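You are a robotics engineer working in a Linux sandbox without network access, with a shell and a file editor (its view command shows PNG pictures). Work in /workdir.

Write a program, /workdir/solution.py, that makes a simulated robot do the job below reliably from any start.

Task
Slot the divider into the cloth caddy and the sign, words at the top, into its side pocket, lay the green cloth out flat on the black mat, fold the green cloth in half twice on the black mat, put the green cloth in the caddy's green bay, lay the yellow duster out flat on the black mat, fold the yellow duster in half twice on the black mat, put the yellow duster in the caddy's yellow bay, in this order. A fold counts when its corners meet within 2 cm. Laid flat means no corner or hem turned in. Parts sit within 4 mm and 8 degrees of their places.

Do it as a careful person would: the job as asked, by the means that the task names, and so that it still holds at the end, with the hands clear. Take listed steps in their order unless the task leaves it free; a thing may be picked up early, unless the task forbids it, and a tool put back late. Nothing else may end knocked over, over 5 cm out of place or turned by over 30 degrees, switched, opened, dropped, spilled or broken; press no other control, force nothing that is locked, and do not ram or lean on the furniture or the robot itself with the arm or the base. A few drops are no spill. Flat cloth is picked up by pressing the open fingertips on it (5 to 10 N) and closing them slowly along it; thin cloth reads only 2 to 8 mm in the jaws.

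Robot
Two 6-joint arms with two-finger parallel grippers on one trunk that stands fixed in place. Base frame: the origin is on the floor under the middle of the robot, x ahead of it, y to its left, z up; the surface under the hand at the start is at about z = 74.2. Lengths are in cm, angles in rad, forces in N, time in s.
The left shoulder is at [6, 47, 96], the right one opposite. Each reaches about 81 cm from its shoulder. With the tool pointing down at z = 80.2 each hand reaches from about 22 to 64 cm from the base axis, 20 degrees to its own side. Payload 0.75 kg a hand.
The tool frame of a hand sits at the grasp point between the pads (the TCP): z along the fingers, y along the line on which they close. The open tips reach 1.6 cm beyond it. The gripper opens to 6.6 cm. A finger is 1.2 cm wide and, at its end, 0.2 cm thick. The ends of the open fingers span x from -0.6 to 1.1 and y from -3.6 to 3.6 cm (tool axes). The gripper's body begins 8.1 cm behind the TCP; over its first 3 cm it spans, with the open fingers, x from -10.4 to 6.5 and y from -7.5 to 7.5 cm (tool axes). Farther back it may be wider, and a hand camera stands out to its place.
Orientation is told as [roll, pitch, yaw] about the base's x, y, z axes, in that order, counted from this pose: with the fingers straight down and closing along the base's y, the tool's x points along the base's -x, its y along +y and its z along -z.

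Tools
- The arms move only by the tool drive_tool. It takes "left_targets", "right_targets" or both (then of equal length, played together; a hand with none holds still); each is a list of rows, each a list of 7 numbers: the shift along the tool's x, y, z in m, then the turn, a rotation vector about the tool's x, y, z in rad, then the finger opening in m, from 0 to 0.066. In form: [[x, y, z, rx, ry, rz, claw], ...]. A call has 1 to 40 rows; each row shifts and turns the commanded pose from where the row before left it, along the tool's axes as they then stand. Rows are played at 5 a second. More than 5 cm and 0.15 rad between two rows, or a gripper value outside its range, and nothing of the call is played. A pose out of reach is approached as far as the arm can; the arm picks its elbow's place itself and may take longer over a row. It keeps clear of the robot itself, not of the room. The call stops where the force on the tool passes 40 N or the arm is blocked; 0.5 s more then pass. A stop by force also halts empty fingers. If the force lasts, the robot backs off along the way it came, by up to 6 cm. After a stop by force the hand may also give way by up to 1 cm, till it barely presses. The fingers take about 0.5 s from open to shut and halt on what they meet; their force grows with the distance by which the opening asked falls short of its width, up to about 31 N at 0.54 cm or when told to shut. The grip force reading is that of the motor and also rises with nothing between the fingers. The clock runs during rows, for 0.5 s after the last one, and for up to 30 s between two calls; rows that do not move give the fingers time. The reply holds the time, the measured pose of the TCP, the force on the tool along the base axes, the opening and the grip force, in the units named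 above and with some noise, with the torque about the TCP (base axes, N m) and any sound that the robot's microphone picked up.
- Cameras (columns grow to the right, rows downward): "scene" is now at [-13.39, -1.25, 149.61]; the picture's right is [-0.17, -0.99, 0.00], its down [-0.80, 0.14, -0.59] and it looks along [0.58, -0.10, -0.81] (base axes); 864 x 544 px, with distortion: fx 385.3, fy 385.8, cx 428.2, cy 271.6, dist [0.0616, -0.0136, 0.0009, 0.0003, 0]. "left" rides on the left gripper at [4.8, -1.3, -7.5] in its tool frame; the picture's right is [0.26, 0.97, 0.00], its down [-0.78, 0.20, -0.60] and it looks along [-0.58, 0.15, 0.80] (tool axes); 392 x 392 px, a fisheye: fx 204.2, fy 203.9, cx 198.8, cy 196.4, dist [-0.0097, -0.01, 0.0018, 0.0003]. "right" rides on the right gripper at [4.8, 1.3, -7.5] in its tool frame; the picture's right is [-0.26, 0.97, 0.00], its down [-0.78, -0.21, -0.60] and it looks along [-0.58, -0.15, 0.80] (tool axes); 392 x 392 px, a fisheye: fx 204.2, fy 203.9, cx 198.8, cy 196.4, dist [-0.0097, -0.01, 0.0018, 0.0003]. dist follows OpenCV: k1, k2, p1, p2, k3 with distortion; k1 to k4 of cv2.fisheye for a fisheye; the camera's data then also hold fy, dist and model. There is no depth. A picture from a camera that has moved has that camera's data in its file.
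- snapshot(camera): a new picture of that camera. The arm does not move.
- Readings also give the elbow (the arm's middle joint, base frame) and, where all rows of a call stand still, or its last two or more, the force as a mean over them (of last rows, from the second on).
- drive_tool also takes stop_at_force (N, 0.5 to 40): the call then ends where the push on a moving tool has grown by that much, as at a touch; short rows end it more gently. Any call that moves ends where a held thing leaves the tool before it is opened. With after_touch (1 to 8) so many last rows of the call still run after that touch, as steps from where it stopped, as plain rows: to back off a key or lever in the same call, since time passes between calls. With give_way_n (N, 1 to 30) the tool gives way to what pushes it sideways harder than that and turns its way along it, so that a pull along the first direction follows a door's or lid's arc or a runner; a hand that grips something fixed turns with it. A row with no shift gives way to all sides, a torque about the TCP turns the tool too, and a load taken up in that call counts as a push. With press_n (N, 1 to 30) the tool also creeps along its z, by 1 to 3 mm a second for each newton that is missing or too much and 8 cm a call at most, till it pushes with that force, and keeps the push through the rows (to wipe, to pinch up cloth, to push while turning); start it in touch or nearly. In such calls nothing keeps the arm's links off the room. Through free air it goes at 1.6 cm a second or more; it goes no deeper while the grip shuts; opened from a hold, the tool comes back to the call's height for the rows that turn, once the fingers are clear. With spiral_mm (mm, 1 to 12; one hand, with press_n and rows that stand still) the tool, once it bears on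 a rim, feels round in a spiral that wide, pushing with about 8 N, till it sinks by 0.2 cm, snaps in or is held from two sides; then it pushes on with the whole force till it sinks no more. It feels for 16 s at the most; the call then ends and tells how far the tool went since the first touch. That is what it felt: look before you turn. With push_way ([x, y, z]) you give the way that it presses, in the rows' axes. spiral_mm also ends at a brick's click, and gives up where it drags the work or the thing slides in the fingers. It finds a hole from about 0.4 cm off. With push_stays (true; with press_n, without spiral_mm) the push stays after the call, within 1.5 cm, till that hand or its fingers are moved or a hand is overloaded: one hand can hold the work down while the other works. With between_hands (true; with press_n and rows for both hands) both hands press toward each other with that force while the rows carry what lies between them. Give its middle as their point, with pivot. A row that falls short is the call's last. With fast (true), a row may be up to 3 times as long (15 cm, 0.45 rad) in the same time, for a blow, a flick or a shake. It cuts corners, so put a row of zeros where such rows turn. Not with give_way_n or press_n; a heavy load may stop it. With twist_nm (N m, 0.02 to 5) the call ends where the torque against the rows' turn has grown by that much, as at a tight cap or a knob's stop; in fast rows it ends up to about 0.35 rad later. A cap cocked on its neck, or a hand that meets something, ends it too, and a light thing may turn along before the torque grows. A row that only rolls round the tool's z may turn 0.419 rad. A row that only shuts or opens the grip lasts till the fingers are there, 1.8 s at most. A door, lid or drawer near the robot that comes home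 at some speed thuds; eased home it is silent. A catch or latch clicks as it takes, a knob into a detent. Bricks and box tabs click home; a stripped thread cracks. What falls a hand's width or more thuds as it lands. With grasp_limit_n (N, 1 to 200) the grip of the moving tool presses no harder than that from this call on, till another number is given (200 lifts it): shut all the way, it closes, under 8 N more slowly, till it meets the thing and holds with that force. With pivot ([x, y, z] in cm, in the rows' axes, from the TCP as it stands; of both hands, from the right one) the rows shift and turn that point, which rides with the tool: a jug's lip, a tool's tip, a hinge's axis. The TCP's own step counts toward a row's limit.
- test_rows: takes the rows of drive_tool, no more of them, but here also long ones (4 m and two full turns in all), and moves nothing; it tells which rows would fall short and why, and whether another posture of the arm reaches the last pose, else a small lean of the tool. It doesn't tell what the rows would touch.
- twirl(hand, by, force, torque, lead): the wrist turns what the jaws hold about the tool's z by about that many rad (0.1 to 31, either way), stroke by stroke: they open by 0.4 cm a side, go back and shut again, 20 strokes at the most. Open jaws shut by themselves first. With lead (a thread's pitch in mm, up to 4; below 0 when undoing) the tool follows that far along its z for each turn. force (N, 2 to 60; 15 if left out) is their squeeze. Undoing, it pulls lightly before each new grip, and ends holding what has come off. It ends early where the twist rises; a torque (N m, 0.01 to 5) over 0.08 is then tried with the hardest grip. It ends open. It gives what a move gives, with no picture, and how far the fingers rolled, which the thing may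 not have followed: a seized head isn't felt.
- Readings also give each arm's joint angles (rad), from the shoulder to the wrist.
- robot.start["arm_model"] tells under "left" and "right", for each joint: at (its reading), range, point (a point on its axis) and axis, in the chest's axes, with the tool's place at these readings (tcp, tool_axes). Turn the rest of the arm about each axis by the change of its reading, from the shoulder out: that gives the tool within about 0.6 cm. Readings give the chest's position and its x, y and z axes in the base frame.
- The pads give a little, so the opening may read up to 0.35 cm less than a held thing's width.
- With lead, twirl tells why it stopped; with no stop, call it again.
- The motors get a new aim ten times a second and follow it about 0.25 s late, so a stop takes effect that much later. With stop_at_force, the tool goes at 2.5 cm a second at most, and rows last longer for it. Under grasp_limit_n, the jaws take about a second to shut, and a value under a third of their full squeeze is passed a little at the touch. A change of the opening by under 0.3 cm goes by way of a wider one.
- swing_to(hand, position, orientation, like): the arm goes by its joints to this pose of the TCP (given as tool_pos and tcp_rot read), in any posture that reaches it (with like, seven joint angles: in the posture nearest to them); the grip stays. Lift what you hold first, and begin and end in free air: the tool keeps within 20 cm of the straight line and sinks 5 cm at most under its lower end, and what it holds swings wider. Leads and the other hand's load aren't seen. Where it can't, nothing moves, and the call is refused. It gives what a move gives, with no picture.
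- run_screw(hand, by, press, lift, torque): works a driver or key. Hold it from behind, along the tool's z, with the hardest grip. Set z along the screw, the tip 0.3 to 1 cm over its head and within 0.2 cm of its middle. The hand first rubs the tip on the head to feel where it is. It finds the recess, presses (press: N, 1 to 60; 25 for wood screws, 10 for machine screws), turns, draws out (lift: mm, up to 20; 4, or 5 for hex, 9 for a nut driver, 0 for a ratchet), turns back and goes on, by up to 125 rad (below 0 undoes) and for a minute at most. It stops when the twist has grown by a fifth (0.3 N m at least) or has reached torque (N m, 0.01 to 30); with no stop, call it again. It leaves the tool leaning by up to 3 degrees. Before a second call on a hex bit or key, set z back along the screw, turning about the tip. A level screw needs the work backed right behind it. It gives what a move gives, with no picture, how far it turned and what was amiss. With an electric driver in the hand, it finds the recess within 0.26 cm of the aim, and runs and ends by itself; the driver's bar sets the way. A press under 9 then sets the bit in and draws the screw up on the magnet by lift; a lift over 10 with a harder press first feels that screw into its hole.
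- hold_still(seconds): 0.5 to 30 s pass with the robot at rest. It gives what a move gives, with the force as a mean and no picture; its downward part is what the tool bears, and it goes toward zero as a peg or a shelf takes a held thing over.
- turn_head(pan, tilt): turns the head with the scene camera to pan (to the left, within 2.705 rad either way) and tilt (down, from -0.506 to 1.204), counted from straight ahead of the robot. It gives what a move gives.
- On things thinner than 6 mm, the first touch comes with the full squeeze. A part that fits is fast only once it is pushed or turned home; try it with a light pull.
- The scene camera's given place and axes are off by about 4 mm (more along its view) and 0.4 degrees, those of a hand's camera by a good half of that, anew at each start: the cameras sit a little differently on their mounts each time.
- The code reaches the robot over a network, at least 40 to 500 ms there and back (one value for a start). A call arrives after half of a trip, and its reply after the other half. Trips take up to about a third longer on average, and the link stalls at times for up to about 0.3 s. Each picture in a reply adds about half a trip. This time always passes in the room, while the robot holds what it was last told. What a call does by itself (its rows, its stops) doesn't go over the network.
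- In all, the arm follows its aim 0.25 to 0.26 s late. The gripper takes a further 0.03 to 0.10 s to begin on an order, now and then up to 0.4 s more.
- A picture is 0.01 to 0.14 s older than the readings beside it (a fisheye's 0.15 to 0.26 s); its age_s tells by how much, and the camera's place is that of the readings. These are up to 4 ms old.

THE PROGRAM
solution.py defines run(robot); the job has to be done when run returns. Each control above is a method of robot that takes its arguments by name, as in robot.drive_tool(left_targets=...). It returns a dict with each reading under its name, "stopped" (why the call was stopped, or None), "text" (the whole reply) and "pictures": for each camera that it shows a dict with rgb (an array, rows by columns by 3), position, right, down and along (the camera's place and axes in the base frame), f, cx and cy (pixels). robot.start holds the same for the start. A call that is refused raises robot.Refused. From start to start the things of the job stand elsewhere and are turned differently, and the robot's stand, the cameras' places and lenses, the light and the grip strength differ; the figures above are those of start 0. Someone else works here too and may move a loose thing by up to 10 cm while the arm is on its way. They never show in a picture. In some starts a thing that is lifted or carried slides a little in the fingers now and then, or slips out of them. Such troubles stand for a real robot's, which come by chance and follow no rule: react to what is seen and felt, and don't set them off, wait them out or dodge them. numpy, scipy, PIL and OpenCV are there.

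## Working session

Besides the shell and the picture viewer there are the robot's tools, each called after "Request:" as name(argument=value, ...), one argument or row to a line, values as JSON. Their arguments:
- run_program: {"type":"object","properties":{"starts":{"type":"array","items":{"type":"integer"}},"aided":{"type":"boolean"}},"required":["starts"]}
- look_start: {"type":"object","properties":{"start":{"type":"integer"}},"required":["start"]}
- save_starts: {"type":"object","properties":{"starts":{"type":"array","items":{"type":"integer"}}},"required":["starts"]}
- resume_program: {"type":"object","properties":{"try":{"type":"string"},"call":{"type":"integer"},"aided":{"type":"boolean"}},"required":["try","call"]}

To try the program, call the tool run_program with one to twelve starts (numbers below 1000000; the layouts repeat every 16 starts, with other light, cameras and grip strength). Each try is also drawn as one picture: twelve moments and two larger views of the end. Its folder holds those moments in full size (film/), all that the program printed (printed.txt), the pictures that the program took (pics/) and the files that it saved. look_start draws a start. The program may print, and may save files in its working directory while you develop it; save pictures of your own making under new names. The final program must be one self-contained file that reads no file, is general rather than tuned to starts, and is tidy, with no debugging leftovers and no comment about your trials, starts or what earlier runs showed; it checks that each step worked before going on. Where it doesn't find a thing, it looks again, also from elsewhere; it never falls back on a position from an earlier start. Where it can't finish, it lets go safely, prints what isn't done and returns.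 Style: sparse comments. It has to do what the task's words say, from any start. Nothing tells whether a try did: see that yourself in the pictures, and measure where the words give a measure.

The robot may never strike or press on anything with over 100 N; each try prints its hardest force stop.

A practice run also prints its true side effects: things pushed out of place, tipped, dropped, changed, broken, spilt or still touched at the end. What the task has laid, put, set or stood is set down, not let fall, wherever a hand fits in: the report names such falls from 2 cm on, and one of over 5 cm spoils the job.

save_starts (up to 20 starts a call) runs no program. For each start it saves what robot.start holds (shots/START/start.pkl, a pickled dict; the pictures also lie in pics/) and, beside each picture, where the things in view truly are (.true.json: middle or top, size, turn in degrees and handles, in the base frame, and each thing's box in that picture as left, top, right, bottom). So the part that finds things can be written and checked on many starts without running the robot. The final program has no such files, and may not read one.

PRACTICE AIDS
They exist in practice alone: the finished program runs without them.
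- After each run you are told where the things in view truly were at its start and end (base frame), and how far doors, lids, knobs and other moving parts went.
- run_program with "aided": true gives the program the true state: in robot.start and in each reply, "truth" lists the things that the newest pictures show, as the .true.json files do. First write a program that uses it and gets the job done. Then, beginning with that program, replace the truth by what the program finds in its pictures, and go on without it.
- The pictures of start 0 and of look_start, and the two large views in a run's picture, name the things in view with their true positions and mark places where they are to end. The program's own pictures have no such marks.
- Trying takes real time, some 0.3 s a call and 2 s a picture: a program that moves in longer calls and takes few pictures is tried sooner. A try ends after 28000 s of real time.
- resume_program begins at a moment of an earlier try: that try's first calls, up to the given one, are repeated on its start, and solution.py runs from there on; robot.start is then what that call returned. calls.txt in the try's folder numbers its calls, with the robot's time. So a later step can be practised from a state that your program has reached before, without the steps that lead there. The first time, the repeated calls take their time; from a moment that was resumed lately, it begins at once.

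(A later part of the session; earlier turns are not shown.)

```bash
cd /workdir && cat src/e_plates.py src/f_outline.py
```

```text
class Plate:
    """A rigid slab; its frame is centred, with x along its width, y through it and z up."""

    def __init__(self, name, size, colour, seat=None, mouth=0.0, holds=(), bite=0.0, feet=()):
        self.name, self.size, self.colour = name, np.array(size), colour
        self.seat, self.mouth, self.holds, self.bite, self.feet = seat, mouth, holds, bite, feet
        self.corners = np.array([[x, y, z] for x in (-1, 1) for y in (-1, 1) for z in (-1, 1)]) * self.size / 2
        self.pose = None

    def edges(self, pose, eye, step=0.4):
        return Edges.silhouette(np.zeros(3), self.size, pose.inverse() @ eye, self.colour, ANY ^ self.colour, step)

    def distance(self, points, pose=None):
        return box_distance(points, self.pose if pose is None else pose, self.size)

    def outline(self, view, pose):
        mask = np.zeros(view.classes.shape, np.uint8)
        pixels = view.project(pose @ self.edges(pose, view.pos, 0.6).points)
        cv2.fillConvexPoly(mask, cv2.convexHull(np.round(np.clip(pixels, -2000, 2000) * 8).astype(np.int32)), 1, shift=3)
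        return mask > 0

    def refine(self, view, pose, freedom, spread, reaches):
        """Fits the outline with the pose free to move by the twists in freedom."""
        def placed(x):
            return pose.twisted(x @ freedom)

        x, fitted, _ = fit_edges(view, lambda x: self.edges(placed(x), view.pos),
                                 lambda x: lambda p: view.project(placed(x) @ p), np.zeros(len(spread)), spread, reaches)
        return placed(x), fitted

    def match(self, view, pose, mask, known):
        drawn = self.outline(view, pose) & known
        return (drawn & mask).sum() / max((drawn | mask).sum(), 1)

    def worded(self, view, pose):
        """The pose with its z towards the words, where the picture tells."""
        eye = unit(pose.inverse() @ view.pos)
        patch = np.array([[x, np.sign(eye[1]) * self.size[1] / 2, z] for x in np.linspace(-1.7, 1.7, 12) for z in np.linspace(0.8, 2.8, 9)])
        grey = np.where(view.classes & (WHITE | DARK | TABLE), np.log(view.rgb.mean(-1) + 5), np.nan).astype(np.float32)
        top, bottom = (np.std(sample(grey, view.project(pose @ (patch * [1, 1, end])))) for end in (1, -1))
        P('   worded', round(eye[1], 2), round(top, 3), round(bottom, 3))
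        return pose @ OVER if abs(eye[1]) > 0.3 and bottom > 1.5 * top + 0.02 else pose


def holding_at(pose, held):
    """Tool pose that puts a held thing at pose."""
    return (pose @ held.inverse()).opened(0.0)


ON_TABLE = np.eye(6)[[0, 1, 5]]
STANDING, ON_SIDE, LYING = np.eye(3), turn([0, np.pi / 2, 0]), turn([np.pi / 2, 0, 0])
OVER = Pose(np.zeros(3), turn([0, np.pi, 0]))


class Fitter:
    """Puts the divider and the sign in their places."""

    def __init__(self, world):
        self.world, self.rig = world, world.rig
        self.divider = Plate("divider", (17.8, 1.2, 5.0), RED, level((0, 0), 2.7, np.pi / 2), 3.8, (-3.2, -4.2, -5.2), 0.7,
                             ((3, 0, 0), (-3, 0, 0)))
        self.sign = Plate("sign", (5.0, 1.2, 7.0), WHITE, level((0, -10.32), 3.7, 0.0), 2.8, (0.0, -0.8), 0.2, ((0, 0, -2),))
        self.plates = (self.divider, self.sign)

    def find(self, plate, view):
        """The plate at rest on the table, or None."""
        world = self.world
        mask = view.classes == plate.colour
        if plate.colour == WHITE:
            tray = world.caddy @ Pose([0, -1, 1.8])
            mask &= ~Plate("caddy", np.add(TRAY_SIZE, (1.5, 3.5, 0.5)), WHITE).outline(view, tray)
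            mask = morph(morph(mask, cv2.MORPH_OPEN, 1), cv2.MORPH_CLOSE, 2)
        hiding = RED | GREEN | YELLOW if plate.colour == WHITE else WHITE | GREEN | YELLOW
        best = 0.55, None
        for blob in blobs(mask, 40):
            middle = view.on_plane(np.argwhere(blob)[:, ::-1].mean(0), SURFACE + 2.5)
            if world.plan.value(world.table, middle) < 0.5 or blob.sum() > 150 * (view.focal[0] / norm(middle - view.pos)) ** 2:
                continue
            if plate.colour == RED:
                blob = mask & (ndi.distance_transform_edt(~blob) < 7 * view.focal[0] / norm(middle - view.pos))
            known = blob | ((view.classes > 0) & ((view.classes & hiding) == 0))
            pixels = np.argwhere(blob)[:, ::-1]
            for rest in (STANDING, LYING, ON_SIDE)[:3 if plate is self.sign else 2]:
                z = SURFACE + np.abs(rest[2] @ plate.size) / 2
                spots = view.on_plane(pixels[::max(1, len(pixels) // 300)], z)
                centre = cv2.minAreaRect(spots[:, :2].astype(np.float32))[0]
                guesses = [Pose(at(centre, z), turn(UP * yaw) @ rest) for yaw in np.arange(0, np.pi, np.pi / 18)]
                if plate.pose is not None and abs(abs(plate.pose.axes[2] @ rest[2]) - 1) < 0.01:
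                    guesses.append(plate.pose)
                guesses.sort(key=lambda g: -plate.match(view, g, blob, known))
                for guess in guesses[:3]:
                    pose, _ = plate.refine(view, guess, ON_TABLE, [3, 3, 0.3], (12, 6, 3, 2))
                    score = plate.match(view, pose, blob, known) + 0.03 * (rest is STANDING)
                    if score > best[0]:
                        best = score, pose
        return plate.worded(view, best[1]) if best[1] and plate is self.sign else best[1]

    def look(self):
        view = self.world.overview()
        self.world.track_caddy(view)
        for plate in self.plates:
            plate.pose = self.seated(plate, view) or self.find(plate, view)
        self.cloths = self.world.plan.classes(view, SURFACE + 1) & (GREEN | YELLOW) > 0
        self.cloths &= ~self.world.plan.fill(rectangle(self.world.caddy, TRAY_SIZE, 2))

    def seated(self, plate, view):
        """The plate's pose if it stands at or just above its seat."""
        seat = self.world.caddy @ plate.seat
        for rise in (0.0, 1.5, 3.0):
            pose, _ = plate.refine(view, seat.raised(rise), np.eye(6), [0.15, 0.15, 2, 0.1, 0.1, 0.02], (5, 3, 2))
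            drawn = view.classes[plate.outline(view, pose)]
            drawn = drawn[drawn > 0]
            if len(drawn) > 40 and pose.pos[2] > seat.pos[2] - 0.6 and (drawn == TABLE).mean() < 0.12 and (
                    drawn == plate.colour).mean() > (0.5 if plate is self.sign else 0.75):
                return pose
        return None

    def clearance(self, arm, pose, plate):
        points = pose @ arm.body(pose.grip)
        gaps = [other.distance(points) for other in self.plates if other is not plate and other.pose is not None]
        return min(gaps + [self.world.caddy_gap(points)])

    def grasps(self, arm, plate, pose):
        """Ways of taking a standing plate by its top edge, the best first."""
        found = []
        top = pose.pos[2] + np.abs(pose.axes[2] @ plate.size) / 2
        for yaw in angle_of(left_of(pose.axes[:, 1])) + np.array([0, np.pi]):
            outward = np.sign(left_of(heading(yaw)) @ heading(arm.bearing(pose.pos)))
            for hold, lean, cant in product(plate.holds, np.arange(0, 0.65, 0.1), (0, 0.1, 0.2, 0.3, 0.4)):
                axes = hand_axes(yaw, lean, cant * outward)
                grasp = Pose(at(pose.pos[:2] + hold * heading(yaw), top - plate.bite), axes, 3.6)
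                if arm.reaches(grasp, slack=0.4) and arm.reaches(grasp.raised(5), slack=0.1):
                    gap = min(self.clearance(arm, grasp.raised(z), plate) for z in (0, 2, 4))
                    if gap > 0.3 and (arm is self.rig.left or self.seat_for(plate, self.gripped(grasp, pose))):
                        cost = lean + 3 * cant + 0.15 * abs(hold) + 0.3 * abs(arm.roll(grasp)) + max(1.5 - gap, 0)
                        found.append((cost, grasp))
        return [grasp for _, grasp in sorted(found, key=lambda f: f[0])]

    @staticmethod
    def gripped(tool, pose):
        """The plate's pose in the hand once the pads have squared it up."""
        held = tool.inverse() @ pose
        square = turn(np.cross(held.axes[:, 1], [0, np.sign(held.axes[1, 1]), 0]))
        return Pose(square @ held.pos * [1, 0, 1], square @ held.axes)

    @staticmethod
    def faced(arm, held, pose, rise):
        """Pose, or pose with the other face to the front, if the hand can lower the plate there; else None."""
        options = []
        for half in (0, np.pi):
            turned = pose @ level((0, 0), 0.0, half)
            tool = turned @ held.inverse()
            if arm.reaches(tool, tool.raised(rise), slack=0.5):
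                options.append((abs(arm.roll(tool)), turned))
        return min(options, key=lambda o: o[0])[1] if options else None

    def seat_for(self, plate, held):
        return self.faced(self.rig.right, held, self.world.caddy @ plate.seat, plate.mouth + 3)

    def approach(self, arm, pose):
        here = arm.goal
        height = max(pose.pos[2], SURFACE + 14)
        path = [pose]
        if norm((here.pos - pose.pos)[:2]) > 4:
            over = pose.raised(height - pose.pos[2])
            while not arm.reaches(over) and norm(over.pos - pose.pos) < 20:
                over = over.shifted(unit(at(arm.shoulder - pose.pos, 0.0)))
            path = [here.raised(max(height - here.pos[2], 0))] * int(here.pos[2] < height - 1) + [over, pose]
        self.rig.move({arm: path})

    def pick(self, arm, plate):
        """Takes the plate and lifts it a little; gives its pose in the hand, or None."""
        rig = self.rig
        for _ in range(3):
            grasps = self.grasps(arm, plate, plate.pose)
            if not grasps:
                return None
            self.approach(arm, grasps[0].raised(5))
            rig.settle(arm)
            view = self.world.close_up(arm)
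            expected, plate.pose = plate.pose, self.seated(plate, view) or self.find(plate, view)
            if plate.pose is None or plate.pose.axes[2, 2] < 0.8:
                return None
            if norm(plate.pose.pos - expected.pos) < 1.0 and abs(plate.pose.axes[:, 1] @ expected.axes[:, 1]) > 0.99:
                break
        grasps = self.grasps(arm, plate, plate.pose)
        if not grasps:
            return None
        grasp = grasps[0].twisted(view.tool.twist_to(arm.pose))
        rig.move({arm: [grasp.raised(4), grasp]}, 8)
        rig.settle(arm, within=0.15)
        rig.grip({arm: 1.9})
        rig.grip({arm: 0.0}, 4, rest=2)
        if not self.holding(arm):
            rig.grip({arm: 3.6})
            rig.move({arm: arm.goal.raised(5)})
            return None
        held = self.gripped(arm.pose, plate.pose)
        rig.move({arm: arm.goal.raised(1.5)}, 6)
        return self.in_hand(arm, plate, held)[0]

    def holding(self, arm):
        return 0.6 < arm.width < 1.6

    def in_hand(self, arm, plate, held):
        """The plate's pose in the hand as the hand's camera shows it, and that picture."""
        if not self.holding(arm):
            return None, None
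        view = self.world.close_up(arm, learn=False)
        if plate.colour == RED:
            view.classes = view.unmasked
        freedom = np.kron(np.eye(2), view.tool.axes.T)
        pose = view.tool @ held
        freedom[3:, :3] = np.cross(view.tool.axes.T, pose.pos - view.tool.pos)
        fits = [plate.refine(view, pose, freedom, [1.5, 0.3, 1.5, 0.03, 0.3, 0.03], reaches)
                for reaches in ((6, 3, 2, 2), (24, 16, 8, 4, 2, 2))]
        pose = fits[int(fits[1][1] > fits[0][1] + 3)][0]
        return view.tool.inverse() @ pose, view

    def carry(self, arm, plate, held, target):
        """Lifts the plate over what is in its way and brings it above target."""
        here = arm.goal
        bottom = lambda tool: (tool @ held @ plate.corners)[:, 2].min()
        height = SURFACE + (8.2 if plate is self.divider else 6.5)
        up = here.raised(max(height - bottom(here), 0))
        while not arm.reaches(up) and norm(up.pos - here.pos) < 14:
            up = up.shifted(0.5 * unit(at(arm.shoulder - here.pos, 0.0)))
        return self.rig.move({arm: [up, target.raised(max(height - bottom(target), 0)), target]}, (10, 15, 8))

    def insert(self, plate, held):
        """Gives the plate's pose in the hand if it is still there."""
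        rig, arm, world = self.rig, self.rig.right, self.world
        seat, depth = self.seat_for(plate, held), plate.mouth - TRAY_FLOOR
        if seat is None:
            return held
        in_caddy, aside = world.caddy.inverse() @ seat, Pose([0, -5 * (plate is self.sign), depth + 2.2])
        self.carry(arm, plate, held, holding_at(world.caddy @ aside @ in_caddy, held))
        for attempt in range(4):
            before = world.caddy
            world.track_caddy(world.overview())
            if world.caddy is not before:
                P('   caddy moved',before.twist_to(world.caddy))
                rig.move({arm: holding_at(world.caddy @ aside @ in_caddy, held)}, 8)
            seat, (held, view) = world.caddy @ in_caddy, self.in_hand(arm, plate, held)
            if held is None or not arm.reaches(*(holding_at(seat.raised(z), held) for z in (0, depth + 1.6))):
                return held
            target = holding_at(seat, held).twisted(view.tool.twist_to(arm.pose))
            rig.move({arm: [target.raised(depth + 1.6), target.raised(depth + 0.7)]}, (6, 3))
            rig.settle(arm, within=0.08, angle=0.007, rounds=6, weights=(1, 1, 0.2))
            if not self.holding(arm):
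                return None
            P('   miss',arm.pose.twist_to(target.raised(depth+.7))*[1,1,1,57,57,57],view.fitted)
            rig.move({arm: target.raised(depth - 1.2)}, 2.5, stop_at_force=7)
            P('   down',arm.pose.twist_to(target)*[1,1,1,57,57,57],depth,bool(rig.reply['stopped']),arm.force)
            if attempt > 1 and arm.pose.pos[2] - target.pos[2] > depth - 0.7:
                rig.press({arm: [arm.aim] * 4}, 5, spiral_mm=3)
            if attempt < 2 or 0.15 < arm.pose.pos[2] - target.pos[2] < depth - 0.7:
                rig.press({arm: [arm.aim] * 14}, 7)
                P('   press',arm.pose.twist_to(target)*[1,1,1,57,57,57],arm.force)
            held, view = self.in_hand(arm, plate, held)
            if held is None:
                return None
            P('   SEAT',(view.tool @ held).twist_to(seat)*[1,1,1,57,57,57],view.fitted)
            if self.misplaced(plate, view.tool @ held, seat) < 0.8 or attempt and arm.pose.pos[2] - target.pos[2] < depth - 1.1:
                rig.grip({arm: 2.4}, 4)
                rig.move({arm: arm.goal.raised(7)}, 10)
                return None
            rise = target.pos[2] + depth + 2.2 - arm.goal.pos[2]
            rig.move({arm: [arm.goal.raised(rise), holding_at(world.caddy @ aside @ in_caddy, held)]}, 6)
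        return self.in_hand(arm, plate, held)[0]

    @staticmethod
    def misplaced(plate, pose, seat):
        """How far the worst corner of the plate stands above its place."""
        return (pose @ plate.corners)[:, 2].max() - (seat @ plate.corners)[:, 2].max()

    def stand_on_mat(self, arm, plate, held):
        """Stands the plate where the right hand can take it."""
        rig, world = self.rig, self.world
        free, places = world.plan.distance(self.cloths), []
        for x, y, yaw in product(np.arange(-13, 8, 2.5), np.arange(-9, 10, 3.0), np.radians([70, 90, 110])):
            place = self.faced(arm, held, world.mat @ level((x, y), plate.size[2] / 2, yaw), 6)
            if place is not None:
                line = place @ np.outer(np.linspace(-0.5, 0.5, 9), [plate.size[0], 0, 0])
                gaps = [p.distance(line) for p in self.plates if p is not plate and p.pose is not None]
                gap = min(gaps + [world.plan.value(free, line).min(),
                                  2 * self.clearance(arm, holding_at(place, held).opened(3.6), plate)])
                if gap > 2:
                    places.append((norm(place.pos - rig.right.shoulder) + 2 * max(6 - gap, 0), place))
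        places = [place for _, place in sorted(places, key=lambda p: p[0])]
        place = next((p for p in places if self.grasps(rig.right, plate, p)), places[0] if places else plate.pose)
        self.carry(arm, plate, held, holding_at(place.raised(2), held))
        held = self.in_hand(arm, plate, held)[0]
        if held is not None:
            self.set_down(arm, holding_at(place, held))

    def set_down(self, arm, tool):
        rig = self.rig
        rig.move({arm: tool.raised(1.2)}, 6)
        rig.settle(arm)
        rig.move({arm: tool.raised(-0.7)}, 2.5, stop_at_force=6)
        rig.grip({arm: 3.2}, 3)
        rig.move({arm: arm.goal.raised(5)}, 8)

    def loose_grasps(self, arm, plate):
        """Ways of taking a fallen plate that leave its top edge free for the other hand, the best first."""
        pose, found = plate.pose, []
        lying = abs(pose.axes[2, 1]) > 0.5
        across = pose.axes[:, 2 * (plate is self.divider) if lying else 1]
        z = max(pose.pos[2] + np.abs(pose.axes[2]) @ plate.size / 2 - 2.0, SURFACE + 0.1)
        for foot, half, lean in product(plate.feet, (0, np.pi), LEANS):
            grasp = tips_at(at(pose @ foot, z), hand_axes(angle_of(left_of(across)) + half, lean), OPEN if lying else 3.6)
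            if arm.reaches(grasp, grasp.raised(5), slack=0.2):
                crowded = max(1 - self.clearance(arm, grasp, plate), 0)
                found += [(abs(lean) + 0.3 * abs(arm.roll(grasp)) + crowded, grasp)] * (crowded < 1.2)
        return [grasp for _, grasp in sorted(found, key=lambda f: f[0])]

    def meeting(self, arm, plate, held):
        """Poses in which the other hand takes the plate by its top edge, and the plate's pose in that hand."""
        other, grasps, best = self.rig.other(arm), [], (np.inf, None)
        for pose, yaw, lean in product((held, held @ OVER)[:1 + (plate is self.divider)], (0, np.pi), (0, 0.3, -0.3)):
            grasp = Pose(at(plate.holds[0] * heading(yaw), plate.size[2] / 2 - plate.bite - 0.2), hand_axes(yaw, lean))
            if gap((arm, Pose(np.zeros(3), grip=OPEN)), (other, (pose @ grasp).opened(5.0))) > 1.0:
                grasps.append((pose @ grasp, grasp.inverse(), abs(lean)))
        for x, yaw, lean, cant in product((37, 42), np.arange(-3, 3, 0.4), np.arange(-0.6, 1.5, 0.25), np.arange(-0.8, 0.9, 0.2)):
            giving = Pose([x, 0, SURFACE + 19], hand_axes(yaw, lean, cant), 0.0)
            for grasp, taken, cost in grasps if arm.slack(giving) > 1.5 else ():
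                taking = (giving @ grasp).opened(5.0)
                for hand, pose in ((arm, giving), (other, taking)):
                    cost += 4 * (1 + pose.axes[2, 2]) ** 2 + 0.4 * hand.side * pose.axes[1, 2]
                if cost < best[0] and min(other.slack(taking.shifted(-back * taking.axes[:, 2])) for back in (0, 7)) > 1.5:
                    best = cost, (giving, taking, taken)
        return best[1]

    def hand_over(self, arm, plate, giving, taking, taken):
        rig, other = self.rig, self.rig.other(arm)
        rig.move({arm: giving}, 12)
        rig.move({other: [taking.shifted(-7 * taking.axes[:, 2] + 10 * other.side * np.eye(3)[1]), taking.shifted(-7 * taking.axes[:, 2])]}, 15)
        rig.settle(arm, other)
        DBG_plate(self, other, 'meet')
        rig.move({other: taking}, 5, stop_at_force=12)
        rig.grip({other: 0.0}, 4, rest=2)
        if not self.holding(other):
            rig.move({other: [other.goal.opened(5.0), other.goal.shifted(-7 * taking.axes[:, 2], 5.0)]}, 8)
            rig.park(other)
            return False
        rig.grip({arm: min(arm.width + 2, OPEN)}, 4)
        rig.move({arm: arm.goal.shifted(-7 * giving.axes[:, 2])}, 8)
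        rig.park(arm)
        held = self.in_hand(other, plate, taken)[0]
        if held is not None:
            self.stand_on_mat(other, plate, held)
        return True

    def stand_up(self, plate):
        """Stands a fallen plate on the mat; one that cannot be handed over is laid there."""
        rig = self.rig
        arm = rig.right if self.loose_grasps(rig.right, plate) else rig.left
        own = np.zeros(6)
        for height in (7, 5):
            grasps = self.loose_grasps(arm, plate)
            if not grasps:
                return
            self.approach(arm, grasps[0].raised(height))
            rig.settle(arm)
            view = self.world.close_up(arm)
            plate.pose, own = self.find(plate, view) or plate.pose, view.tool.twist_to(arm.pose)
            DBG_plate(self, arm, 'loose', view, plate)
        grasp = (self.loose_grasps(arm, plate) or grasps)[0].twisted(own)
        rig.move({arm: grasp.raised(3)}, 6, stop_at_force=10)
        rig.settle(arm, within=0.15)
        rig.move({arm: grasp.raised(-0.3)}, 2.5, stop_at_force=8)
        rig.grip({arm: 0.0}, 4, rest=2)
        held, width = arm.pose.inverse() @ plate.pose.twisted(own), arm.width
        rig.move({arm: arm.goal.raised(3)}, 6)
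        rig.move({arm: arm.reaching(arm.goal.tip + 7 * UP, arm.goal.facing)}, 10)
        P('M   loose', arm.name, width, arm.width, held.pos)
        if arm.width < 0.6:
            return
        gripped = np.abs(held.axes[1]) @ plate.size
        meeting = abs(arm.width - gripped) < 0.6 and self.meeting(arm, plate, Pose(held.pos * [1, 0, 1], held.axes))
        if not meeting or not self.hand_over(arm, plate, *meeting):
            down = arm.reaching(at(self.world.mat.pos + [-8, 0, 0], SURFACE), -arm.side * 0.9, cant=0.5 * self.holding(arm), grip=0.0)
            rig.move({arm: [down.raised(14), down.raised(9)]}, 12)
            rig.move({arm: down}, 2.5, stop_at_force=6)
            rig.grip({arm: OPEN}, 4)

    def place(self, plate):
        rig, world = self.rig, self.world
        for attempt in range(9):
            self.look()
            P('M', plate.name, ROBOT[0].n, ROBOT[0].time, None if plate.pose is None else (plate.pose.pos, round(np.degrees(plate.pose.yaw)), plate.pose.axes[2]), {k: v for k, v in T(('red divider', 'white sign')[plate is self.sign]).items() if k in ('centre', 'tilt', 'yaw')})
            if plate.pose is None:
                world.glance((-0.4, 0.4)[attempt % 2], 0.15)
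                self.look()
                world.glance(0.0, 0.0)
                if plate.pose is None:
                    continue
            seat = world.caddy @ plate.seat
            if norm(plate.pose.pos - seat.pos) < 0.5 and self.misplaced(plate, plate.pose, seat) < 0.8:
                world.fitted.append(plate)
                return
            if plate.pose.axes[2, 2] < 0.8:
                self.stand_up(plate)
            else:
                arm = rig.right if self.grasps(rig.right, plate, plate.pose) else rig.left
                held = self.pick(arm, plate)
                if held is not None and arm is rig.right:
                    held = self.insert(plate, held)
                if held is not None:
                    self.stand_on_mat(arm, plate, held)
                elif plate.pose is not None and plate.pose.axes[2, 2] < 0.8:
                    self.stand_up(plate)
            rig.park()
        raise Trouble(f"the {plate.name} is not in its place")


class Corner:
    """A convex point of an outline, with the directions of the edges that leave it."""

    def __init__(self, outline, index):
        self.index = index
        lines, bend = [], 0.0
        for way in (1, -1):
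            points = outline.stretch(index + 3 * way, index + 15 * way)
            middle = points.mean(0)
            _, spread, axes = np.linalg.svd(points - middle)
            lines.append((middle, axes[0] * np.sign(axes[0] @ (points[-1] - points[0]))))
            bend += spread[1] / np.sqrt(len(points))
        (a, self.ahead), (b, self.behind) = lines
        self.angle = float(np.arccos(np.clip(self.ahead @ self.behind, -1, 1)))
        self.xy = outline.points[index]
        meet = a + self.ahead * np.linalg.lstsq(np.c_[self.ahead, -self.behind], b - a, rcond=None)[0][0]
        blunt = norm(meet - self.xy)
        if blunt < 0.8:
            self.xy = meet
        self.inward = unit(self.ahead + self.behind)
        self.quality = float(np.exp(-((self.angle - np.pi / 2) / 0.4) ** 2 - (blunt / 0.9) ** 2 - (bend / 0.25) ** 2))
        self.sharpness = float(np.clip((2.2 - outline.wedge(index)) / 0.8, 0, 1))


class Outline:
    """A cloth seen from above; its points run anticlockwise, a grid step apart."""

    def __init__(self, plan, mask, z):
        self.plan, self.mask, self.z = plan, mask, z
        self.area = mask.sum() * plan.step ** 2
        self.centre = plan.xy[mask].mean(0)
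        self.field = plan.distance(~mask) - plan.distance(mask)
        rim = max(cv2.findContours(mask.astype(np.uint8), cv2.RETR_EXTERNAL, cv2.CHAIN_APPROX_NONE)[0], key=len)
        points = ndi.gaussian_filter1d(plan.low + rim[:, 0, ::-1] * plan.step, 1.0, axis=0, mode="wrap")
        if cv2.contourArea(points.astype(np.float32), True) < 0:
            points = points[::-1]
        points = np.vstack([points, points[:1]])
        way = np.r_[0, np.cumsum(np.linalg.norm(np.diff(points, axis=0), axis=1))]
        self.points = np.stack([np.interp(np.arange(0, way[-1], plan.step), way, p) for p in points.T], 1)
        into, onward = self.points - np.roll(self.points, 8, 0), np.roll(self.points, -8, 0) - self.points
        turning = wrap(np.arctan2(onward[:, 1], onward[:, 0]) - np.arctan2(into[:, 1], into[:, 0]))
        peaks = (turning == ndi.maximum_filter1d(turning, 15, mode="wrap")) & (turning > 0.45)
        self.corners = [Corner(self, int(k)) for k in np.flatnonzero(peaks)]

    def stretch(self, first, last):
        way = 1 if last >= first else -1
        return self.points[np.arange(first, last + way, way) % len(self.points)]

    def wedge(self, index):
        a, tip, b = self.points[(index + np.array([-8, 0, 8])) % len(self.points)]
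        return float(np.arccos(np.clip(unit(a - tip) @ unit(b - tip), -1, 1)))

    def corner_near(self, xy, within=3.0):
        near = [c for c in self.corners if norm(c.xy - xy) < within]
        return min(near, key=lambda c: norm(c.xy - xy) - 2 * c.sharpness, default=None)

    def between(self, a, b):
        return self.stretch(a.index, a.index + (b.index - a.index) % len(self.points))

    def inside(self, xy):
        """Distance from the rim, negative outside."""
        return self.plan.value(self.field, xy, -9.0)

    def between_rims(self, xy, way):
        """How far along way from xy the cloth begins and ends, on a few lines side by side."""
        steps = np.arange(-30, 30, 0.1)
        lines = (self.inside(xy + aside * left_of(way) + np.outer(steps, way)).ravel() > 0 for aside in np.arange(-3, 3.1, 1.0))
        return np.array([steps[line][[0, -1]] for line in lines if line.any()])

    def rim(self, xy, inward):
        """Where a line coming inward past xy first meets the cloth."""
        line = xy + np.outer(np.arange(-3.5, 4, 0.1), inward)
        depth = self.inside(line)
        enters = np.flatnonzero((depth[:-1] <= 0) & (depth[1:] > 0))
        return line[enters[0]] + 0.05 * inward if len(enters) else None


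def cloth_share(view, colour):
    """For each pixel, how much of it the cloth covers; NaN where the fingers hide the view."""
    rgb = view.rgb.astype(np.float32) * (TABLE_COLOUR / view.balance).astype(np.float32)
    rough = view.classes == colour
    core, rest = morph(rough, cv2.MORPH_ERODE, 1), ~morph(rough, cv2.MORPH_DILATE, 1) & (view.classes > 0)

    def nearby(where):
        weight = cv2.GaussianBlur(where.astype(np.float32), (0, 0), 1.5)[..., None]
        return cv2.GaussianBlur(rgb * where[..., None], (0, 0), 1.5) / np.maximum(weight, 1e-4), weight[..., 0] > 0.01

    (cloth, has_cloth), (ground, has_ground) = nearby(core), nearby(rest)
    share = ((rgb - ground) * (cloth - ground)).sum(-1) / np.maximum(((cloth - ground) ** 2).sum(-1), 1)
    share = np.where(has_cloth & has_ground & ~core & ~rest, np.clip(share, 0, 1), rough)
    return np.where(view.classes > 0, share, np.nan).astype(np.float32)
```

```bash
cd /workdir && cat src/g_hands.py
```

```text
BITE = 2.7
PINCH_OPENING = 4.5
HOVER = 5.0
LEANS = (0.1, 0.0, 0.2, -0.1, 0.3, -0.2, 0.4, -0.3, 0.5, -0.4, 0.6, -0.5)
DECK, DECK_SIZE = Pose([0, 0, 60]), (31, 80, 62)
HAND_BLOCKS = (((0, 0, -0.7), (2.4, 8, 4.6)), ((0, 0, -5.5), (4, 12.9, 5.2)), ((0, 0, -9.8), (7, 15, 3.4)),
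               ((-6.8, 0, -11), (7.6, 6, 5.9)), ((5, 0, -7.7), (3, 5.4, 2.6)), ((0, 0, -17), (6, 7, 12)))


class Mishap(Exception):
    """The cloth slipped, or was not where it had been seen."""


class Pinch:
    """A place for the open fingertips; the hand's picture is checked within radius of point."""

    def __init__(self, arm, pose, point, radius, along=None, cost=0.0):
        self.arm, self.pose, self.point, self.radius, self.along, self.cost = arm, pose, point, radius, along, cost
        self.outer, self.offset, self.bite = 0.0, 0.0, BITE


def gap(*hands):
    """Clearance between two hands, each given as its arm and pose."""
    return min(box_distance(pose @ arm.body(pose.grip), other @ Pose(centre), size)
               for (arm, pose), (_, other) in (hands, hands[::-1]) for centre, size in HAND_BLOCKS)


def cant_towards(direction, facing, cant):
    return cant * np.sign(direction @ left_of(heading(facing)))


class Hands:
    """Seeing, pinching, carrying and letting go of cloth."""

    def __init__(self, world):
        self.world, self.rig = world, world.rig
        self.held, self.missed = {}, []

    def seen(self, view, colour, plan, z):
        return sample(cloth_share(view, colour), view.project(at(plan.xy, z)), np.nan)

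    def outline(self, colour, height=0.15):
        """The cloth as the head sees it, or None."""
        world, plan = self.world, self.world.plan
        view = world.overview()
        world.track_caddy(view)
        label = plan.fill(rectangle(world.bay(colour), LABEL_SIZE, 0.8))
        mask = (self.seen(view, colour, plan, SURFACE + height) > 0.45) & ~label
        for blob in blobs(morph(mask, cv2.MORPH_CLOSE, 1), 700):
            if world.table[blob].mean() > 0.4:
                return Outline(plan, ndi.binary_fill_holes(blob), SURFACE + height)
        return None

    def look(self, colour, height=0.15):
        self.stand_by()
        outline = self.outline(colour, height)
        if outline is None and not self.held:
            self.rig.park()
            for pan, tilt in ((0.0, 0.0), (0.45, 0.0), (-0.45, 0.0), (0.0, 0.25)):
                self.world.glance(pan, tilt)
                outline = outline or self.outline(colour, height)
            self.world.glance(0.0, 0.0)
        DBG_look(self, colour, outline)
        if outline is None:
            raise Mishap("the cloth is not in sight")
        return outline

    def room(self, arm, pose):
        """Clearance of a hand from the caddy, what stands in it, the wall and the robot."""
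        world, points = self.world, pose @ arm.body(pose.grip)
        plates = [plate.distance(points, world.caddy @ plate.seat) for plate in world.fitted]
        return min(plates + [world.caddy_gap(points), world.mat.pos[0] + 30 - points[:, 0].max(), box_distance(points, DECK, DECK_SIZE)])

    def fitting(self, arm, tip, yaw, opening, cant=0.0, leans=LEANS):
        """Poses with the open fingertips at tip that the arm reaches and has room for."""
        other, fingers = self.rig.other(arm), tip + np.outer(np.linspace(-0.5, 0.5, 7) * opening, at(left_of(heading(yaw)), 0.0))
        if self.world.caddy_gap(fingers) < 0.8:
            return
        for lean in leans:
            pose = tips_at(tip, hand_axes(yaw, lean, cant), opening)
            if arm.reaches(pose.raised(-0.7), pose, slack=X.slack) and arm.reaches(pose.raised(HOVER + 1), slack=X.slack - 0.4) and self.room(arm, pose) > 0.8:
                if other not in self.held or gap((arm, pose), (other, other.goal.opened(0.0))) > 3.0:
                    yield abs(lean - 0.05) + 0.1 * abs(arm.roll(pose)), pose

    def edge_pinches(self, arm, outline, corner, ahead, offsets=(1.5, 2.2, 3.0, 4.0, 5.0)):
        """Ways of pinching an edge beside a corner with one fingertip on the cloth, the best first."""
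        along = corner.ahead if ahead else corner.behind
        found = []
        for skew in (0, 0.2, -0.2, 0.4, -0.4):
            across = heading(angle_of(along) + skew + (np.pi / 2 if ahead else -np.pi / 2))
            for offset in offsets:
                rim = outline.rim(corner.xy + offset * along, across)
                if rim is not None and outline.inside(rim + BITE * across) > 1.0:
                    break
            else:
                continue
            tip = at(rim + (BITE - PINCH_OPENING / 2) * across, SURFACE)
            if box_distance(tip[None], self.world.caddy, TRAY_SIZE) < 0 or tip[0] < self.world.edge + 2:
                continue
            extra = 2 * abs(skew) + 0.3 * abs(offset - offsets[0]) + sum(norm(rim - spot) < 3 for spot in self.missed)
            for flip in (0, np.pi):
                for cost, pose in islice(self.fitting(arm, tip, angle_of(along) + skew + flip, PINCH_OPENING), 4):
                    pinch = Pinch(arm, pose, rim, 5.5, heading(angle_of(along) + skew), cost + extra + 0.1 * flip)
                    pinch.outer, pinch.offset = -np.sign(across @ pose.axes[:2, 1]), offset
                    found.append(pinch)
        return sorted(found, key=lambda p: p.cost)

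    def ridge_pinches(self, arm, tip, along, radius, opening=4.0, leans=LEANS, flips=(0, np.pi), cant=0.0):
        """Ways of raising a ridge that runs through tip, with both fingertips on the cloth, the best first."""
        found = [Pinch(arm, pose, tip[:2], radius, along, cost + 0.1 * flip) for flip in flips
                 for cost, pose in islice(self.fitting(arm, tip, angle_of(along) + flip, opening, cant * np.cos(flip), leans), 5)]
        return sorted(found, key=lambda p: p.cost)

    @staticmethod
    def together(first, second, least=3.5):
        pairs = sorted(product(first[:12], second[:12]), key=lambda p: p[0].cost + p[1].cost)
        return next((list(pair) for pair in pairs if gap(*((p.arm, p.pose) for p in pair)) > least), None)

    def hover(self, poses, height=SURFACE + 12):
        """Brings hands to poses by a way above the things on the table."""
        paths = {}
        for arm, pose in poses.items():
            here = arm.goal
            far = norm((here.pos - pose.pos)[:2]) > 3 or abs(wrap(here.facing - pose.facing)) > 0.5
            away = here.raised(far * max(height - here.tip[2], 0), arm.aim.grip)
            above = (pose.raised(far * max(z - pose.tip[2], 0)) for z in height - np.arange(8))
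            paths[arm] = [away if arm.reaches(away) else arm.reaching(away.tip, away.facing, grip=away.grip),
                          next(filter(arm.reaches, above), pose), pose]
        self.carry(paths, 24, rest=1)

    def locate(self, pinch, outline, colour, follow):
        """How far the hand is to move by its own picture; unless it is to follow the cloth, that is only checked."""
        arm, point = pinch.arm, pinch.point
        view = self.world.close_up(arm, learn=False)
        own = view.tool.twist_to(arm.pose) * [1, 1, 0, 0, 0, 1]
        if not pinch.radius:
            return own
        other = self.rig.other(arm)
        body = other.pose @ other.body(other.width)
        body = body[(body - view.pos) @ view.axes[:, 2] > 1]
        if len(body) > 2:
            cv2.fillConvexPoly(view.classes, cv2.convexHull(view.project(body).astype(np.int32)), 0)
        patch = Plan(point - pinch.radius, point + pinch.radius, 0.2 + pinch.radius / 100)
        share = self.seen(view, colour, patch, outline.z)
        known = np.isfinite(share) & (np.linalg.norm(patch.xy - point, axis=-1) < pinch.radius)
        known &= np.abs(outline.inside(patch.xy)) < (5.5 if pinch.radius < 6 else 2.0)
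        if known.sum() < 200:
            return own
        shift = np.zeros(2)
        for step, count in ((0.3, 8), (0.06, 4)):
            shifts = shift + step * np.array(list(product(range(-count, count + 1), repeat=2)))
            expected = np.clip(0.5 + 3 * outline.inside(patch.xy[known] - shifts[:, None]), 0, 1)
            misfit = np.abs(expected - share[known]).mean(1) + 0.008 * (shifts ** 2).sum(1)
            shift = shifts[misfit.argmin()]
        P('   locate', arm.name, shift, own[:2], view.fitted, round(misfit.min(), 3), known.sum()); DBG_aim(view, point, outline, shift)
        if misfit.min() > 0.25 - 0.05 * follow or norm(shift) > (2.6 if follow and misfit.min() < 0.12 else 1.8):
            self.missed.append(point)
            raise Mishap("the cloth is not where it was seen")
        return own + np.r_[shift, 0, 0, 0, 0] * follow

    def reach_for(self, pinches, outline, colour, exact):
        """Brings the open fingertips onto the cloth."""
        self.hover({p.arm: p.pose.raised(HOVER) for p in pinches})
        for p in pinches:
            p.pose = p.pose.twisted(self.locate(p, outline, colour, not exact))
        self.carry({p.arm: p.pose.raised(1.5) for p in pinches}, 10, rest=1)
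        self.rig.settle(*(p.arm for p in pinches), within=0.2, angle=0.012 if exact else 0.025, rounds=2 + exact, weights=(1, 1, 0.4))
        self.carry({p.arm: p.pose.raised(-0.3) for p in pinches}, 4)
        for _ in range(3 * exact):
            misses = {p: at(p.pose.tip - p.arm.pose.tip, 0.0) for p in pinches}
            P('   touch', [np.r_[miss @ p.pose.axes[:, 1], norm(miss)] for p, miss in misses.items()])
            off = [p for p, miss in misses.items() if abs(miss @ p.pose.axes[:, 1]) > 0.08 or norm(miss) > 0.5]
            if not off:
                break
            self.carry({p.arm: p.pose.raised(1.5) for p in off}, 8)
            for p in off:
                p.arm.trim[:3] += 0.8 * misses[p]
            self.carry({p.arm: [p.pose.raised(1.5), p.pose.raised(-0.3)] for p in off}, 4)

    def rub(self, arms, openings, force, shifts=None):
        """Presses the fingertips down while they open or close."""
        forces = dict(zip(arms, np.broadcast_to(force, len(arms))))
        touch = {arm: arm.aim.raised(arm.read.pos[2] - arm.aim.pos[2]) for arm in arms}
        stopped = self.rig.play({arm: [Pose(p.pos, p.axes, p.grip, (forces[arm] + 2) * k) for k in (0.4, 0.7, 1, 1)] for arm, p in touch.items()},
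                                grasp_limit_n=200)
        rows = {}
        for arm, p in touch.items():
            push, way = forces[arm] + 2 + np.clip(forces[arm] - arm.force[2], -5, 5), np.zeros(3) if shifts is None else shifts[arm]
            # the slight sway keeps the rows at their pace
            rows[arm] = [Pose(p.pos + p.axes[:, 0] * 0.012 * (k % 2) + way * (grip - openings[0]), p.axes, grip, push) for k, grip in enumerate(openings)]
        return stopped or self.rig.play(rows)

    def nip(self, pinches, force, shifts=None):
        """Closes the fingertips along the cloth, going on if it springs free on the way."""
        arms, opening = [p.arm for p in pinches], pinches[0].pose.grip
        for _ in range(6):
            stopped = self.rub(arms, np.r_[np.linspace(opening, 0, int(2 * opening) + 2), 0, 0], force, shifts)
            opening = min(arm.width for arm in arms)
            if "left the tool" not in (stopped or "") or opening < 0.1:
                break
        return stopped

    def take(self, pinches, outline, colour, force=11.0, exact=False):
        self.reach_for(pinches, outline, colour, exact)
        self.grasped(pinches, self.nip(pinches, force))

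    def grasped(self, pinches, stopped):
        for p in pinches:
            P('   pinched', p.arm.name, p.arm.width, 'at', p.point, p.arm.pose.tip - p.pose.tip, p.arm.force, ROBOT[0].time)
            self.held[p.arm] = p
        self.missed += [p.point for p in pinches]
        self.check(stopped)
        self.carry({p.arm: p.arm.pose.raised(2.5, 0.0) for p in pinches}, 8)
        self.missed = []

    def check(self, stopped):
        lost = [arm for arm in self.held if arm.width < 0.05 or "left the tool" in (stopped or "") and f"({arm.name} hand)" in stopped]
        for arm in lost:
            del self.held[arm]
        if lost or stopped:
            raise Mishap("the cloth slipped" if lost else stopped)

    def carry(self, paths, speed, **options):
        self.check(self.rig.move(paths, speed, **options))

    def insist(self, paths, speed, **options):
        """A motion that is taken up again after a stop."""
        for _ in range(3):
            if not self.rig.move(paths, speed, **options):
                break

    def let_go(self, *arms):
        """Sets pinched edges down: the inner fingertip stays while the outer one strokes the hem out."""
        if not arms:
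            return
        self.rig.move({arm: arm.goal.raised(SURFACE + 0.1 + 0.3 * arm.width - arm.goal.tip[2]) for arm in arms}, 8, stop_at_force=18)
        paths = {}
        for arm in arms:
            here, pinch = arm.goal, self.held.pop(arm)
            opening = pinch.bite + 0.8
            opened = here.shifted((unit(at(here.axes[:, 1], 0.0)) * pinch.outer + UP * abs(here.axes[2, 1])) * opening / 2, opening)
            paths[arm] = [opened, opened.raised(2.5), opened.raised(5.0, 6.0)]
        self.insist(paths, 10, grip_speed=4.5)

    def stroke(self, pinches, outline, colour):
        """Smooths corners: the inner fingertip holds the cloth while the outer one slides out over the corner."""
        arms = [p.arm for p in pinches]
        self.reach_for(pinches, outline, colour, False)
        self.rub(arms, np.r_[0.6, 0.6, np.linspace(0.6, 6.2, 9), 6.2], X.iron, {p.arm: p.pose.axes[:, 1] * np.sign(p.pose.axes[:2, 1] @ p.along) / 2 for p in pinches})
        self.insist({arm: arm.goal.raised(4.0) for arm in arms}, 10)

    def lift_free(self):
        paths = {arm: [arm.goal.raised(0.5, max(arm.aim.grip, 3.0)), arm.goal.raised(max(SURFACE + 8 - arm.goal.tip[2], 0.5), PINCH_OPENING)]
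                 for arm in self.rig.arms if arm not in self.held}
        if paths:
            self.insist(paths, 10)

    def recover(self):
        """Sets down on the mat whatever is still held."""
        mat = self.world.mat.pos
        self.lift_free()
        for attempt in range(2):
            try:
                self.stand_by()
                paths = {}
                for arm in self.held:
                    here, end = arm.goal, mat[:2] + (4, arm.side * (12 if len(self.held) > 1 else 3))
                    if here.tip[2] > SURFACE + 3.5 or box_distance(here.tip[None], self.world.mat, (*MAT_SIZE, 9)) > 0:
                        paths[arm] = [arm.reaching(at(xy, z), here.facing, 0.1, grip=0.0) for xy, z in
                                      ((here.tip, max(here.tip[2], SURFACE + 18)), (end - (12, 0), SURFACE + 22), (end, SURFACE + 2))]
                if paths:
                    self.carry(paths, 15)
                break
            except Mishap:
                continue
        self.let_go(*self.held)

    def stand_by(self):
        """Takes the free hands out of the head's view of the mat."""
        poses = {}
        for arm in self.rig.arms:
            pose = tips_at(np.array([self.world.mat.pos[0] - 11, arm.side * 36, SURFACE + 19]), hand_axes(-arm.side * 1.0), PINCH_OPENING)
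            if arm not in self.held and norm(arm.goal.pos - pose.pos) > 3:
                poses[arm] = pose
        if poses:
            self.hover(poses)

    def pair(self, middle, span, facings, angle=np.pi / 2, cant=0.0):
        """Poses of both hands holding a line; cant turns the fingers towards the robot."""
        reach, poses = at(heading(angle), 0.0) * span / 2, []
        for arm, facing in zip(self.rig.arms, facings):
            lean = (0.15 + max(24 - span, 0) * 0.045) * np.cos(facing - angle - (arm.side + 1) * np.pi / 2)
            poses.append(arm.reaching(middle + arm.side * reach, facing, lean, cant_towards(-heading(0.0), facing, cant), 0.0, 1.3))
        return poses

    def both(self, pairs, speed, **options):
        self.carry(dict(zip(self.rig.arms, zip(*pairs))), speed, **options)

    def span(self):
        return norm(self.rig.left.pose.tip - self.rig.right.pose.tip)

    def hang(self, middle, span):
        """Lifts what both hands hold and brings it across in front of the robot; gives the hands' headings."""
        arms = self.rig.arms
        a, b = (arm.goal.tip for arm in arms)
        start, angle = (a + b) / 2, angle_of(a - b)
        facings, turns = np.array([arm.goal.facing for arm in arms]), np.zeros(2)
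        for k, arm in enumerate(arms):
            # each hand turns its part of the cloth towards the other hand, the way that its last joint allows
            end = wrap(facings[k] - arm.side * np.pi / 2 - angle_of(self.held[arm].along) - arm.bearing(middle))
            turns[k] = end - wrap(facings[k] - arm.bearing(arm.goal.pos)) + arm.bearing(middle) - arm.bearing(arm.goal.pos)
        self.both([self.pair(at(start + (middle - start) * share, start[2] + (middle[2] - start[2]) * rise), span,
                             facings + turns * share, angle + wrap(np.pi / 2 - angle) * share)
                   for share, rise in ((0.05, 0.3), (0.2, 0.6), (0.5, 0.85), (0.8, 0.97), (1, 1))], 18, rest=1)
        return facings + turns

    def over_edge(self, length, end, height):
        """Way (x, z, share of the cant) that draws a hanging cloth over the table's edge, which combs it straight."""
        edge, low = self.world.edge, max(0.45 * length, 6.5)
        return [(x, SURFACE + z, cant) for x, z, cant in (
            (edge - 3.5, length + 3, 0.5), (edge - 3.5, low, 1), (edge + 4, 0.6 * low, 1), (end - 4, height + 1, 1), (end, height, 1))]
```

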